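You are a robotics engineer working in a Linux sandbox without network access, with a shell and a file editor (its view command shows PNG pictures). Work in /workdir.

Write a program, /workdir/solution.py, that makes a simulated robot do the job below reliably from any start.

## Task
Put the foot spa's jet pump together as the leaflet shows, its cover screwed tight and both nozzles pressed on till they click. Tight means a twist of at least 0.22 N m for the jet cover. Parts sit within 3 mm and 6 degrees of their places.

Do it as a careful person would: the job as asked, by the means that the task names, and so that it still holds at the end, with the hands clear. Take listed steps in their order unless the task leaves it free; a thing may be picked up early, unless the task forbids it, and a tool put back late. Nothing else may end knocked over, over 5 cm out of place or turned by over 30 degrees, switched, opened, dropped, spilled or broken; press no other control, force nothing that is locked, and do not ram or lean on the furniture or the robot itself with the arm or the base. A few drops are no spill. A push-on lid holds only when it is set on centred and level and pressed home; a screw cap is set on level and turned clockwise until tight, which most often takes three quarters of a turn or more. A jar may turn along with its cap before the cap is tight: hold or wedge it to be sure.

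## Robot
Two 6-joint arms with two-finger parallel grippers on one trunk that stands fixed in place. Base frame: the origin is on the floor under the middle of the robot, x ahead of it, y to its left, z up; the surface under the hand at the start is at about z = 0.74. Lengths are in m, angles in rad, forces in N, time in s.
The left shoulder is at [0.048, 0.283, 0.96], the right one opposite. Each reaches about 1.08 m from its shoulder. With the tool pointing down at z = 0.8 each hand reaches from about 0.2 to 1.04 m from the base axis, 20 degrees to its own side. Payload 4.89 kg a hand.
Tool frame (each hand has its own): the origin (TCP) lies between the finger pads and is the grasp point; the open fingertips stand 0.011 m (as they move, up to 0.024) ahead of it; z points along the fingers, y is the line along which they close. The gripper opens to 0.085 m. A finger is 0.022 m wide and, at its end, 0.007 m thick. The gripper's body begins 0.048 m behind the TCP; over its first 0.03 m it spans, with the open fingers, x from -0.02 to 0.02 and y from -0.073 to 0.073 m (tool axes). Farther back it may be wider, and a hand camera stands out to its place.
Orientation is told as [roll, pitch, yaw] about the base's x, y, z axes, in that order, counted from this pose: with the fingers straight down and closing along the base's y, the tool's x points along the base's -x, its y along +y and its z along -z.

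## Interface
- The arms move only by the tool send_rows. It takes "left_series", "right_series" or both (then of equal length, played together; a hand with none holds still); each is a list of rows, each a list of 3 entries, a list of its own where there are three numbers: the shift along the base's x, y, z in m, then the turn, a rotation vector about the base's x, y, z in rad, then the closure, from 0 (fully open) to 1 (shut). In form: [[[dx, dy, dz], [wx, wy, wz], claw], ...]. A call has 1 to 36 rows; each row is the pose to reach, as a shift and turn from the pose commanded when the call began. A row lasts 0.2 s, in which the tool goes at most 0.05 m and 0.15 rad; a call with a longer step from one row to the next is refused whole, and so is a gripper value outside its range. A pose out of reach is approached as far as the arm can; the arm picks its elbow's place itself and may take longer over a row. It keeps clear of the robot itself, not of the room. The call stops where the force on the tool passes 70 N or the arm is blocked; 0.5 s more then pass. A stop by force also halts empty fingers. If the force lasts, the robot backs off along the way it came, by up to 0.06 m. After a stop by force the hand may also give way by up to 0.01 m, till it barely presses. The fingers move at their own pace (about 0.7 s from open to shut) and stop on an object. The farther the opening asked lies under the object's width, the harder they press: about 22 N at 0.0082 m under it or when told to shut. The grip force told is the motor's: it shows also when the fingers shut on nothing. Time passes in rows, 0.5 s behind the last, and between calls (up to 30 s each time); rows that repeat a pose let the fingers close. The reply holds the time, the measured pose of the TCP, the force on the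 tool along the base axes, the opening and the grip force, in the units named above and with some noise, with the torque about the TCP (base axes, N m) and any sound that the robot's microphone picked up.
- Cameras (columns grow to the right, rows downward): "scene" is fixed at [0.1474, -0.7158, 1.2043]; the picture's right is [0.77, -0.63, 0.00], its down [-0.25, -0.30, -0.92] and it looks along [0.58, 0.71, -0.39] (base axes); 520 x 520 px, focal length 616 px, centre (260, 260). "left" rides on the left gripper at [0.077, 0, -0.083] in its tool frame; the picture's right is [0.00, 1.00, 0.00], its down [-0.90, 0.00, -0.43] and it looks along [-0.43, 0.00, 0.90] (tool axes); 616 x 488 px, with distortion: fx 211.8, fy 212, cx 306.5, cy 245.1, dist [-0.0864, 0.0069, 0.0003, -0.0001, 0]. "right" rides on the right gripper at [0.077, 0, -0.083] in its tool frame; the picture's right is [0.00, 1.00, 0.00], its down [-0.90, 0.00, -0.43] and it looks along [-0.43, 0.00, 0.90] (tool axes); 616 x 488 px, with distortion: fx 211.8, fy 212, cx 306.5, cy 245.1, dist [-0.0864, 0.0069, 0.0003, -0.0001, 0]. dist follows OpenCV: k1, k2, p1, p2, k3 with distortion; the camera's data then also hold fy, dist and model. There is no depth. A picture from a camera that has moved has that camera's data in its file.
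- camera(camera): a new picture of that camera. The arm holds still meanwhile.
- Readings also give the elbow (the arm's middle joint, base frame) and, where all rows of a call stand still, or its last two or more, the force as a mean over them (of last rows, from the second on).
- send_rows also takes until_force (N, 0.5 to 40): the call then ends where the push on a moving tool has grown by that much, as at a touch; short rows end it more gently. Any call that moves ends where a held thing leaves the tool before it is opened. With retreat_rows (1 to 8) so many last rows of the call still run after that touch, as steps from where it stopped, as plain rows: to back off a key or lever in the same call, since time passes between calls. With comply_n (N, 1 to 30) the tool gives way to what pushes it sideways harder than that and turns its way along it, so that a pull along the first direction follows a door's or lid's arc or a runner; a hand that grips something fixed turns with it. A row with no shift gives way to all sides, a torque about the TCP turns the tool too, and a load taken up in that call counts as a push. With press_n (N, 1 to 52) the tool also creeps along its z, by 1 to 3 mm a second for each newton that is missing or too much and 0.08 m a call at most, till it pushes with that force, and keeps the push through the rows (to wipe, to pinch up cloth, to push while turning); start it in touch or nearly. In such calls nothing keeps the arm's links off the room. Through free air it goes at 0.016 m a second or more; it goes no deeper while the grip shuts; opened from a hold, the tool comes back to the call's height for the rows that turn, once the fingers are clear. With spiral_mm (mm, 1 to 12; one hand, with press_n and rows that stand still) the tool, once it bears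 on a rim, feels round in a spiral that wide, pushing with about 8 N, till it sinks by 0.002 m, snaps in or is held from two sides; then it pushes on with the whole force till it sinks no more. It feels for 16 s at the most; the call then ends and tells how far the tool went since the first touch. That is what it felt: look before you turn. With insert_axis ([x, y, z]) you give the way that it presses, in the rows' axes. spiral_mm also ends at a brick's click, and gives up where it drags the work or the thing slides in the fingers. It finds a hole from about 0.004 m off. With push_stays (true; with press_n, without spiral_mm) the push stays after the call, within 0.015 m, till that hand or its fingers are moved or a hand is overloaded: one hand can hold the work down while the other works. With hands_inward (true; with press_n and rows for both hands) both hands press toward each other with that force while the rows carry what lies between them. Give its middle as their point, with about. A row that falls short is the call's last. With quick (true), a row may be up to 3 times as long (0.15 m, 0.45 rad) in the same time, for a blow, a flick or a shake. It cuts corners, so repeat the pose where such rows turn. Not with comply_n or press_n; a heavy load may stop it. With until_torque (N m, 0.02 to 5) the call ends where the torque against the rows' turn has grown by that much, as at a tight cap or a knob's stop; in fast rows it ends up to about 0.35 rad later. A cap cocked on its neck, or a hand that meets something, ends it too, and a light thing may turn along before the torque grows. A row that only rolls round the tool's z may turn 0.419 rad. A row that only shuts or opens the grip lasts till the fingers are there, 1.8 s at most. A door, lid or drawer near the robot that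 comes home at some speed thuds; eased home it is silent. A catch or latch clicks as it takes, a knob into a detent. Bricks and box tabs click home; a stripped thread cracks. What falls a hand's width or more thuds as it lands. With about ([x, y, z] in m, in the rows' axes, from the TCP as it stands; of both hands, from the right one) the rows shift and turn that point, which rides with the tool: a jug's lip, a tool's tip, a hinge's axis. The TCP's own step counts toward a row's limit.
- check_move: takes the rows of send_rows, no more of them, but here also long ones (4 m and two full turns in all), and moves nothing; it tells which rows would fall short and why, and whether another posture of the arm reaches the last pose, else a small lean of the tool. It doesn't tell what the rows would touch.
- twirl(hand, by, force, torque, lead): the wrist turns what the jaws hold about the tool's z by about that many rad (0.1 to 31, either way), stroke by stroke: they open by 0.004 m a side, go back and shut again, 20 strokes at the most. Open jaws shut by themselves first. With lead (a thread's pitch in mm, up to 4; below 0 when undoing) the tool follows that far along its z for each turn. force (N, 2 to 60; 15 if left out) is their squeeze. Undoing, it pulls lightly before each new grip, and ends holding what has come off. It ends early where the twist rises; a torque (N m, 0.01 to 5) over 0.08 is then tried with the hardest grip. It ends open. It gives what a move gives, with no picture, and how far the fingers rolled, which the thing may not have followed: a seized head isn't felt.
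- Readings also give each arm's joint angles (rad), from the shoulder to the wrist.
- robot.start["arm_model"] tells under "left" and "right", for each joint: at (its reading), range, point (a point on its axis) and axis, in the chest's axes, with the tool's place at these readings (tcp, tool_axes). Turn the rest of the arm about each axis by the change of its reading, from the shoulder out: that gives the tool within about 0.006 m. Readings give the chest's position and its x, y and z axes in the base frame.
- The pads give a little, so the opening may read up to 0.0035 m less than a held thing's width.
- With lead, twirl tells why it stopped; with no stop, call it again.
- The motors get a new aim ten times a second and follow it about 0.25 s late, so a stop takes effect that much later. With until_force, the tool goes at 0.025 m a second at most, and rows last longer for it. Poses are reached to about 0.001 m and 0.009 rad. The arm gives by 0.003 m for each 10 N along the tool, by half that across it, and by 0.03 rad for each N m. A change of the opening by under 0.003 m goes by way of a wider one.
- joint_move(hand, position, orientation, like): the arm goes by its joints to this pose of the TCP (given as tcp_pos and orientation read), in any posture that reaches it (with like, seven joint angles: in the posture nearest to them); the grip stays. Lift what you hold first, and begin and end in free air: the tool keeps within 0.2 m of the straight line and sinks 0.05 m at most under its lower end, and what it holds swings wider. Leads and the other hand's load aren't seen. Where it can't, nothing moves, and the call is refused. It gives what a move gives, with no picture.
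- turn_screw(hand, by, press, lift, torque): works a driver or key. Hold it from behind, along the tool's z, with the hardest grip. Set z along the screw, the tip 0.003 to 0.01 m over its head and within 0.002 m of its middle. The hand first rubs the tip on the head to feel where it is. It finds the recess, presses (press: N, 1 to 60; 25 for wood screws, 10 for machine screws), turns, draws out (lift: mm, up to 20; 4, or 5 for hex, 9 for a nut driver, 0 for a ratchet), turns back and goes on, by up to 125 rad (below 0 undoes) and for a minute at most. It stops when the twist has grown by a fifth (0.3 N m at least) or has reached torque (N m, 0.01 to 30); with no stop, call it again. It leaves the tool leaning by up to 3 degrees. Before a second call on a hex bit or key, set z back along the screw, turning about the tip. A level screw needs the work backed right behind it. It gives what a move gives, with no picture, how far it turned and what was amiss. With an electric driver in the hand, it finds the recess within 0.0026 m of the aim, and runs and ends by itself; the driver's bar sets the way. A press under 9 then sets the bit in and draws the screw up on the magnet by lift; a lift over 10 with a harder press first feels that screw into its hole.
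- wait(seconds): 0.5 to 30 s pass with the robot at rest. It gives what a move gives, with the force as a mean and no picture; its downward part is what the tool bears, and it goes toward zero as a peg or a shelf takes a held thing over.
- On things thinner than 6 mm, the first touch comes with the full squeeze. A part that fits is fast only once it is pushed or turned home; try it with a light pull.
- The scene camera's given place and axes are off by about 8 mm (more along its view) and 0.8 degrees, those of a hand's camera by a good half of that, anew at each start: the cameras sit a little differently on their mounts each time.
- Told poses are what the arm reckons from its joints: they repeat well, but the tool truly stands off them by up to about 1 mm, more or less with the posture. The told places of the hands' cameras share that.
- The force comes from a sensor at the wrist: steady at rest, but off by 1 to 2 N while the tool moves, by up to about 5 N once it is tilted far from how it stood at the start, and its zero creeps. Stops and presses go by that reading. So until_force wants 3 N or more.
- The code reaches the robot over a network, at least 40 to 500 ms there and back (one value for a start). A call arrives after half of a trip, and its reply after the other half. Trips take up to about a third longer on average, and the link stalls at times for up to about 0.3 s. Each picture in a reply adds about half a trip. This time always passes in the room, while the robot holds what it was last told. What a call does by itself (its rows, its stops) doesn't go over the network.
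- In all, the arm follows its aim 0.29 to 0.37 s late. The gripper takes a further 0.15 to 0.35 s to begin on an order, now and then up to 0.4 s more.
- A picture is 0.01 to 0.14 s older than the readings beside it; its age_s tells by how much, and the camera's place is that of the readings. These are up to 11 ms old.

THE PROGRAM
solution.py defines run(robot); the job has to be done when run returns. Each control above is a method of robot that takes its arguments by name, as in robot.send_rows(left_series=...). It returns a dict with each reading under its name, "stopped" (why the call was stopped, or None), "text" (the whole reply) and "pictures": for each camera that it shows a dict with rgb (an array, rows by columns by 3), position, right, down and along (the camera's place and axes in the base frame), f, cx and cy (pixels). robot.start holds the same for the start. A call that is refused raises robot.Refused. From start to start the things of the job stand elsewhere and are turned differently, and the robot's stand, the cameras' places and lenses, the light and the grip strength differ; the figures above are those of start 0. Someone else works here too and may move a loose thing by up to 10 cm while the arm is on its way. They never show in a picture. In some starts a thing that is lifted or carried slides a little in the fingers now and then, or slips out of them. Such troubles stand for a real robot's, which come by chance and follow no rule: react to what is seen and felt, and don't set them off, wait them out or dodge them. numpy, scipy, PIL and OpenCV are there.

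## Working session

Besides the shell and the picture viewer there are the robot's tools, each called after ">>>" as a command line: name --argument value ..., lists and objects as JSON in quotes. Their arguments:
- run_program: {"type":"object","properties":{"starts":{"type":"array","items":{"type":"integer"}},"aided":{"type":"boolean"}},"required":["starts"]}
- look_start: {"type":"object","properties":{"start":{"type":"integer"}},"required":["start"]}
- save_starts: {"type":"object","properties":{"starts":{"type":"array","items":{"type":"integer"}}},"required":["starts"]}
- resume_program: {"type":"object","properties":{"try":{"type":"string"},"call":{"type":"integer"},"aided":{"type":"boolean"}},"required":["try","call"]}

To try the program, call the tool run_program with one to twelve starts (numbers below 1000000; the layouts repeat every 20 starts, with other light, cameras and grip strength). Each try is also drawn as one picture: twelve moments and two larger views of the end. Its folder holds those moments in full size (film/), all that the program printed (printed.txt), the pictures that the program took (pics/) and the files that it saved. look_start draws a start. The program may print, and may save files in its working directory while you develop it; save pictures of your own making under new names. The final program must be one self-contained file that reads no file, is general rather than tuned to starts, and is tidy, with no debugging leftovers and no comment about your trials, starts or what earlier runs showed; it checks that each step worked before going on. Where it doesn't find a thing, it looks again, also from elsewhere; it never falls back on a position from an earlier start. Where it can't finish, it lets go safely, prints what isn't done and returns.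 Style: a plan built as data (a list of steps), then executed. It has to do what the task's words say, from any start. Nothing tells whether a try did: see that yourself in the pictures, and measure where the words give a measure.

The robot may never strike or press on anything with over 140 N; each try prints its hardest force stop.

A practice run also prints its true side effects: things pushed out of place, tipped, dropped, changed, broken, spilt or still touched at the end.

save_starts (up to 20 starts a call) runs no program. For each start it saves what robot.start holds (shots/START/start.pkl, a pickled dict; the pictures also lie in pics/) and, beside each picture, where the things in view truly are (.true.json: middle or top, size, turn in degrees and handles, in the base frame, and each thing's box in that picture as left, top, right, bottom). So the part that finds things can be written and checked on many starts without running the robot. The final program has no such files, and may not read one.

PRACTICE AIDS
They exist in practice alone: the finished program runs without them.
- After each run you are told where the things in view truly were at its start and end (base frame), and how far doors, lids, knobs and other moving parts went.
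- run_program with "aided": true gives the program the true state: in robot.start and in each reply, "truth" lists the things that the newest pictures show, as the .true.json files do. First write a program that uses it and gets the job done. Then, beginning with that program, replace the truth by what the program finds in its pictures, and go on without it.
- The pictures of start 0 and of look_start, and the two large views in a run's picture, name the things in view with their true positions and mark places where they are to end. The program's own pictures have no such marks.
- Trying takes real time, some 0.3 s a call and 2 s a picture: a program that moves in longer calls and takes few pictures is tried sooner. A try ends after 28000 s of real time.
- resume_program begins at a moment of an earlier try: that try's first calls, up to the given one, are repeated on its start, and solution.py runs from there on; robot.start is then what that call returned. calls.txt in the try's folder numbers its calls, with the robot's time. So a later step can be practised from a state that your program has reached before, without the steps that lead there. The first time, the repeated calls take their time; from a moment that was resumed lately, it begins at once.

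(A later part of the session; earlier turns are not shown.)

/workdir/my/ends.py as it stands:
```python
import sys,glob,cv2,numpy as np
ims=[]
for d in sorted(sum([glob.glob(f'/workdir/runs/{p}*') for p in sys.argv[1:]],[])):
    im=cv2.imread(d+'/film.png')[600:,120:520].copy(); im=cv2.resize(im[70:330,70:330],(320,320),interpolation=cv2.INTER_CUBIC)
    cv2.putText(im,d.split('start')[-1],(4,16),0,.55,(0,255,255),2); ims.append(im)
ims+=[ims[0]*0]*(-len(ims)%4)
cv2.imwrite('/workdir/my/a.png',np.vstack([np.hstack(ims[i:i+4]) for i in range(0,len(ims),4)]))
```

View /workdir/my/a.png

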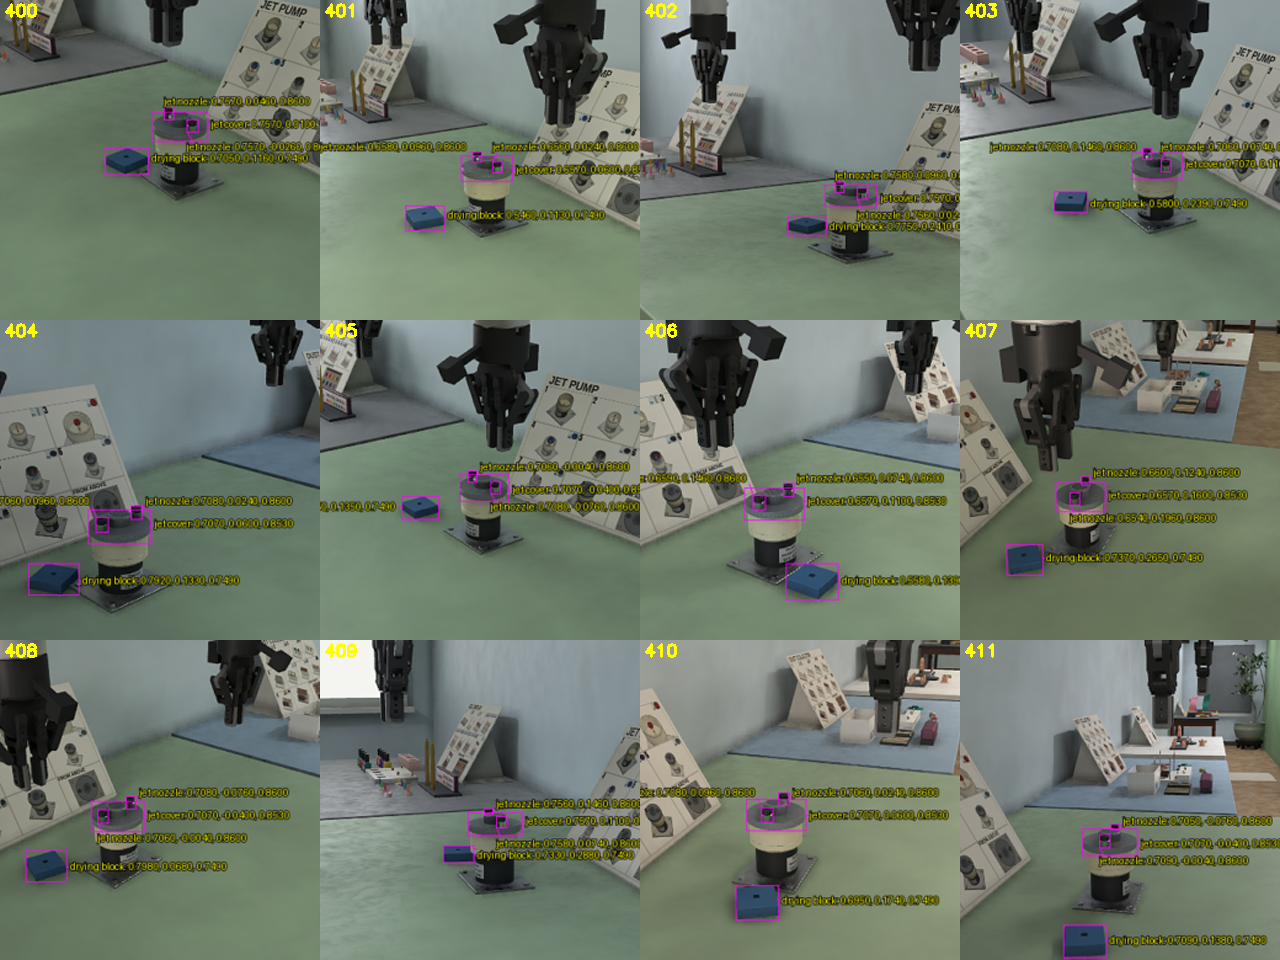

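View /workdir/runs/034_start409/film.png

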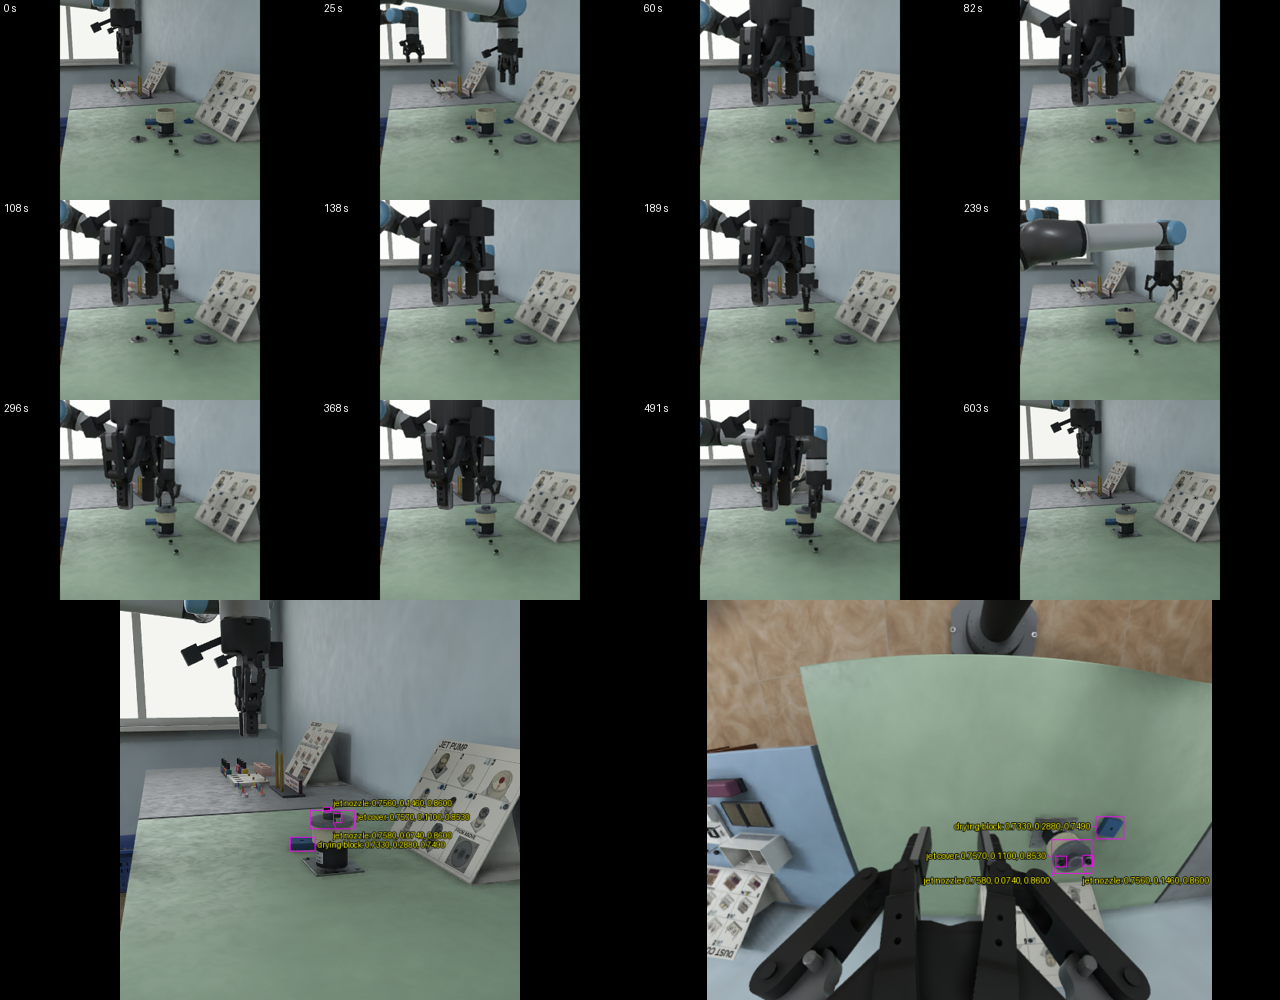

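>>> run_program --starts '[412,413,414,415,416,417,418,419]'

```text
start 412: the program ran to its end; ended at 449 s after 238 calls; force stops 0; side effects: none; picture: runs/035_start412/film.png
truly, at the start (base frame, m): ceramic shaft middle [0.554, 0.19, 0.765], turned -111.0 degrees; thrust bush middle [0.789, 0.152, 0.744], turned 139.0 degrees; impeller middle [0.68, -0.046, 0.751], turned 68.0 degrees; hair screen middle [0.807, -0.048, 0.748], turned -59.0 degrees; jet cover middle [0.505, 0.045, 0.754], turned -70.0 degrees; jet nozzle middle [0.436, -0.08, 0.749], turned 66.0 degrees; jet nozzle middle [0.668, -0.23, 0.749], turned 82.0 degrees; drying block middle [0.554, 0.19, 0.749], turned -111.0 degrees
truly, at the end (base frame, m): jet cover middle [0.657, 0.06, 0.853], turned 89.0 degrees; jet nozzle middle [0.658, 0.096, 0.86], turned 133.0 degrees; jet nozzle middle [0.656, 0.024, 0.86], turned 171.0 degrees; drying block middle [0.554, 0.19, 0.749], turned -111.0 degrees
The jet pump is assembled.

start 413: the program ran to its end; ended at 605 s after 270 calls; force stops 0; side effects: none; picture: runs/035_start413/film.png
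truly, at the start (base frame, m): ceramic shaft middle [0.586, 0.163, 0.765], turned -121.0 degrees; thrust bush middle [0.739, 0.24, 0.744], turned 170.0 degrees; impeller middle [0.853, 0.292, 0.751], turned -41.0 degrees; hair screen middle [0.826, 0.048, 0.748], turned 126.0 degrees; jet cover middle [0.805, -0.212, 0.754], turned 106.0 degrees; jet nozzle middle [0.595, -0.084, 0.749], turned -109.0 degrees; jet nozzle middle [0.615, 0.006, 0.749], turned -153.0 degrees; drying block middle [0.586, 0.163, 0.749], turned -121.0 degrees
truly, at the end (base frame, m): hair screen middle [0.707, 0.11, 0.85], turned 87.0 degrees; jet cover middle [0.707, 0.11, 0.853], turned 90.0 degrees; jet nozzle middle [0.707, 0.146, 0.86], turned -41.0 degrees; jet nozzle middle [0.707, 0.074, 0.86], turned -86.0 degrees; drying block middle [0.586, 0.163, 0.749], turned -121.0 degrees
The jet pump is assembled.

start 414: the program ran to its end; ended at 501 s after 238 calls; force stops 0; side effects: none; picture: runs/035_start414/film.png
truly, at the start (base frame, m): ceramic shaft middle [0.759, 0.225, 0.765], turned -80.0 degrees; thrust bush middle [0.717, 0.297, 0.744], turned -89.0 degrees; impeller middle [0.89, 0.282, 0.751], turned 7.0 degrees; hair screen middle [0.669, -0.248, 0.748], turned 44.0 degrees; jet cover middle [0.837, -0.133, 0.754], turned -165.0 degrees; jet nozzle middle [0.879, -0.233, 0.749], turned -122.0 degrees; jet nozzle middle [0.695, -0.103, 0.749], turned -85.0 degrees; drying block middle [0.759, 0.225, 0.749], turned -80.0 degrees
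truly, at the end (base frame, m): impeller middle [0.708, 0.059, 0.829], turned -11.0 degrees; jet cover middle [0.707, 0.06, 0.853], turned 90.0 degrees; jet nozzle middle [0.707, 0.096, 0.86], turned -26.0 degrees; jet nozzle middle [0.707, 0.024, 0.86], turned -6.0 degrees; drying block middle [0.759, 0.225, 0.749], turned -80.0 degrees
The jet pump is assembled.

start 415: the program ran to its end; ended at 492 s after 252 calls; force stops 0; side effects: none; picture: runs/035_start415/film.png
truly, at the start (base frame, m): ceramic shaft middle [0.701, 0.143, 0.765], turned -55.0 degrees; thrust bush middle [0.587, 0.13, 0.744], turned -81.0 degrees; impeller middle [0.728, 0.26, 0.751], turned 175.0 degrees; hair screen middle [0.655, -0.179, 0.748], turned -165.0 degrees; jet cover middle [0.802, -0.087, 0.754], turned -18.0 degrees; jet nozzle middle [0.743, -0.245, 0.749], turned 51.0 degrees; jet nozzle middle [0.57, -0.038, 0.749], turned 14.0 degrees; drying block middle [0.701, 0.143, 0.749], turned -55.0 degrees
truly, at the end (base frame, m): impeller middle [0.707, 0.01, 0.829], turned 152.0 degrees; jet cover middle [0.707, 0.01, 0.853], turned 91.0 degrees; jet nozzle middle [0.708, -0.026, 0.86], turned 72.0 degrees; jet nozzle middle [0.706, 0.046, 0.86], turned 16.0 degrees; drying block middle [0.701, 0.143, 0.749], turned -55.0 degrees
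The jet pump is assembled.

start 416: the program ran to its end; ended at 547 s after 288 calls; force stops 0; side effects: none; picture: runs/035_start416/film.png
truly, at the start (base frame, m): ceramic shaft middle [0.519, 0.191, 0.765], turned -93.0 degrees; thrust bush middle [0.673, 0.26, 0.744], turned -14.0 degrees; impeller middle [0.701, 0.398, 0.751], turned 128.0 degrees; hair screen middle [0.457, -0.029, 0.748], turned 114.0 degrees; jet cover middle [0.864, -0.177, 0.754], turned -139.0 degrees; jet nozzle middle [0.813, 0.044, 0.749], turned -21.0 degrees; jet nozzle middle [0.581, -0.269, 0.749], turned 135.0 degrees; drying block middle [0.519, 0.191, 0.749], turned -93.0 degrees
truly, at the end (base frame, m): hair screen middle [0.658, 0.06, 0.85], turned 127.0 degrees; jet cover middle [0.657, 0.06, 0.853], turned 88.0 degrees; jet nozzle middle [0.658, 0.096, 0.86], turned 21.0 degrees; jet nozzle middle [0.656, 0.024, 0.86], turned 111.0 degrees; drying block middle [0.519, 0.191, 0.749], turned -93.0 degrees
Trouble at 'press the second nozzle on': it slipped out of the fingers
The jet pump is assembled.

start 417: the program ran to its end; ended at 735 s after 361 calls; force stops 0; side effects: none; picture: runs/035_start417/film.png
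truly, at the start (base frame, m): ceramic shaft middle [0.698, 0.225, 0.765], turned -54.0 degrees; thrust bush middle [0.913, 0.288, 0.744], turned -48.0 degrees; impeller middle [0.785, -0.082, 0.751], turned -16.0 degrees; hair screen middle [0.937, -0.081, 0.748], turned 105.0 degrees; jet cover middle [0.787, -0.205, 0.754], turned -139.0 degrees; jet nozzle middle [0.935, 0.133, 0.749], turned 166.0 degrees; jet nozzle middle [0.752, -0.32, 0.749], turned 155.0 degrees; drying block middle [0.698, 0.225, 0.749], turned -54.0 degrees
truly, at the end (base frame, m): jet cover middle [0.807, 0.06, 0.853], turned -89.0 degrees; jet nozzle middle [0.807, 0.024, 0.86], turned -16.0 degrees; jet nozzle middle [0.807, 0.096, 0.86], turned -17.0 degrees; drying block middle [0.698, 0.225, 0.749], turned -54.0 degrees
Trouble at 'slide the thrust bush onto the shaft': it slipped out of the fingers
The jet pump is assembled.

start 418: the program ran to its end; ended at 508 s after 262 calls; force stops 0; side effects: none; picture: runs/035_start418/film.png
truly, at the start (base frame, m): ceramic shaft middle [0.791, 0.162, 0.765], turned -68.0 degrees; thrust bush middle [0.546, 0.028, 0.744], turned 72.0 degrees; impeller middle [0.674, 0.266, 0.751], turned 126.0 degrees; hair screen middle [0.733, -0.241, 0.748], turned 132.0 degrees; jet cover middle [0.57, -0.17, 0.754], turned 120.0 degrees; jet nozzle middle [0.829, -0.017, 0.749], turned -57.0 degrees; jet nozzle middle [0.626, -0.043, 0.749], turned 87.0 degrees; drying block middle [0.791, 0.162, 0.749], turned -68.0 degrees
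truly, at the end (base frame, m): ceramic shaft middle [0.708, 0.06, 0.818], turned -76.0 degrees; impeller middle [0.708, 0.059, 0.829], turned 43.0 degrees; jet cover middle [0.707, 0.06, 0.853], turned -89.0 degrees; jet nozzle middle [0.708, 0.024, 0.86], turned 12.0 degrees; jet nozzle middle [0.706, 0.096, 0.86], turned 87.0 degrees; drying block middle [0.791, 0.162, 0.749], turned -68.0 degrees
The jet pump is assembled.

start 419: the program ran to its end; ended at 502 s after 250 calls; force stops 0; side effects: none; picture: runs/035_start419/film.png
truly, at the start (base frame, m): ceramic shaft middle [0.591, 0.265, 0.765], turned -103.0 degrees; thrust bush middle [0.767, 0.346, 0.744], turned -25.0 degrees; impeller middle [0.778, 0.474, 0.751], turned 96.0 degrees; hair screen middle [0.842, 0.213, 0.748], turned -170.0 degrees; jet cover middle [0.71, -0.017, 0.754], turned 52.0 degrees; jet nozzle middle [0.886, -0.174, 0.749], turned 58.0 degrees; jet nozzle middle [0.832, -0.052, 0.749], turned 85.0 degrees; drying block middle [0.591, 0.265, 0.749], turned -103.0 degrees
truly, at the end (base frame, m): jet cover middle [0.707, 0.16, 0.853], turned -92.0 degrees; jet nozzle middle [0.706, 0.124, 0.86], turned -5.0 degrees; jet nozzle middle [0.708, 0.196, 0.86], turned 17.0 degrees; drying block middle [0.591, 0.265, 0.749], turned -103.0 degrees
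The jet pump is assembled.
```

```bash
cd /workdir && python3 my/ends.py 035; cmp solution.py runs/035_start419/solution.py && cmp solution.py runs/034_start400/solution.py && echo same; awk 'length>110' solution.py | wc -l; grep -n -i -E "open\(|imwrite|truth|pickle|start [0-9]|trial|debug" solution.py; ls runs/035_start417/pics | wc -l; ls runs/035_start417/pics | grep png | tr '\n' ' '
```

```text
same
0
110
000_left.png 000_right.png 000_scene.png 004_right.png 006_right.png 009_right.png 011_right.png 014_right.png 017_right.png 020_right.png 024_left.png 026_left.png 029_left.png 031_left.png 043_left.png 045_left.png 048_left.png 051_left.png 074_left.png 077_left.png 088_left.png 099_left.png 101_left.png 104_left.png 107_left.png 112_left.png 114_left.png 117_left.png 121_left.png 143_left.png 145_left.png 148_left.png 151_left.png 154_left.png 175_right.png 178_right.png 196_left.png 200_left.png 233_right.png 236_right.png 254_left.png 257_left.png 275_left.png 283_left.png 292_left.png 302_left.png 318_left.png 327_right.png 330_right.png 347_left.png 350_left.png 369_left.png 372_left.png 388_left.png 391_left.png 
```

View /workdir/my/a.png

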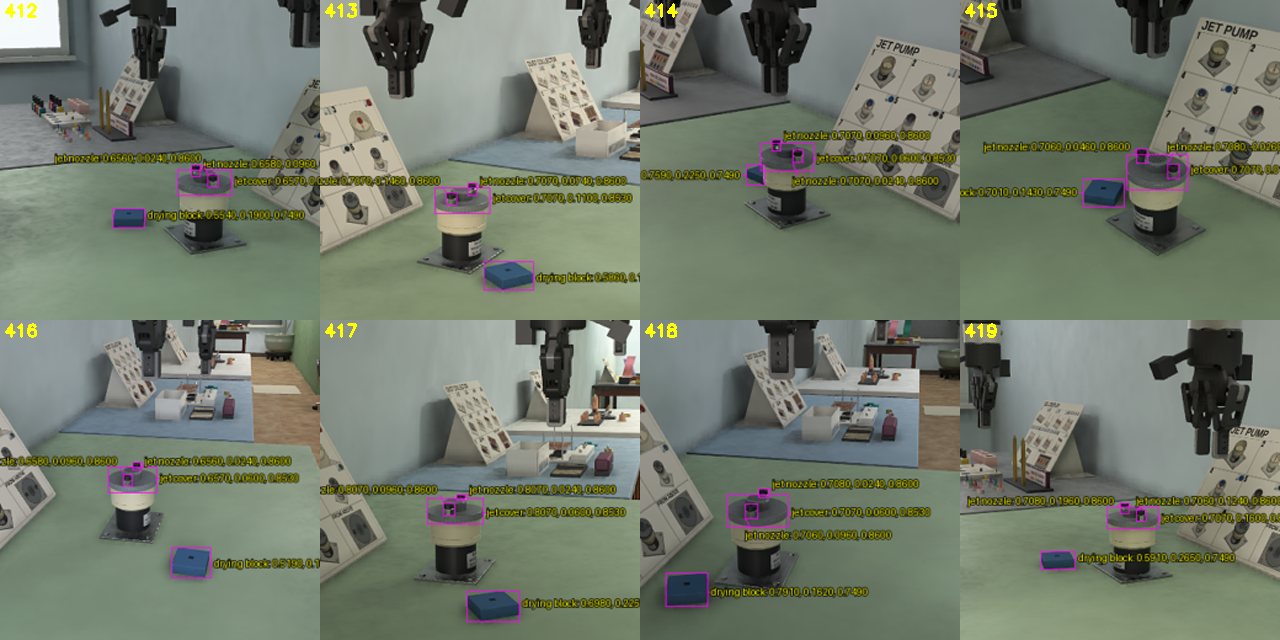

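View /workdir/runs/035_start417/film.png

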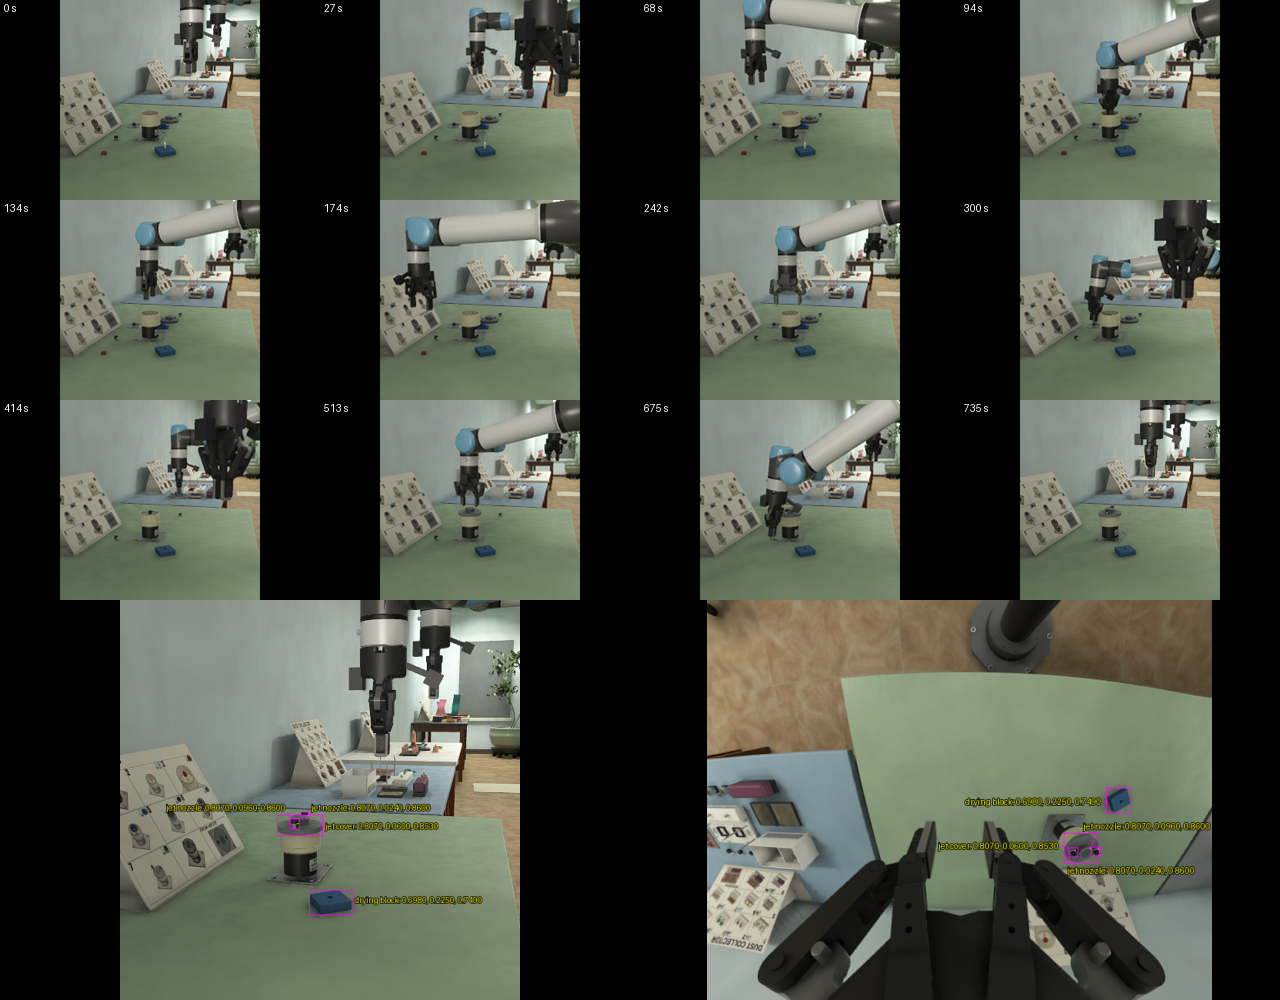

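```bash
cd /workdir && python3 -c "
import cv2,numpy as np
ims=[cv2.resize(cv2.imread(f'runs/035_start417/pics/{n}_left.png')[110:290,216:396],(420,420),interpolation=cv2.INTER_CUBIC) for n in (148,151,154)]
cv2.imwrite('my/bush417.png',np.hstack(ims))"
```

```text
(no output)
```

View /workdir/my/bush417.png

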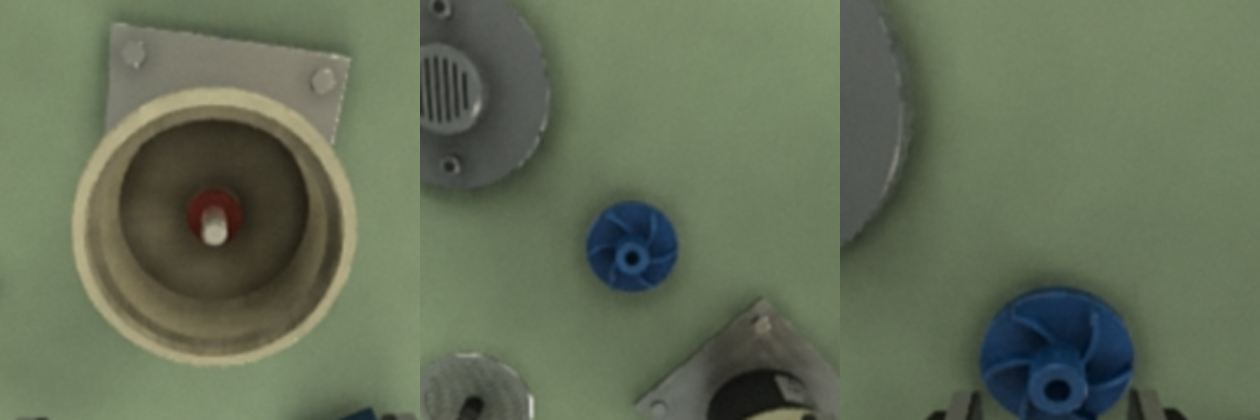

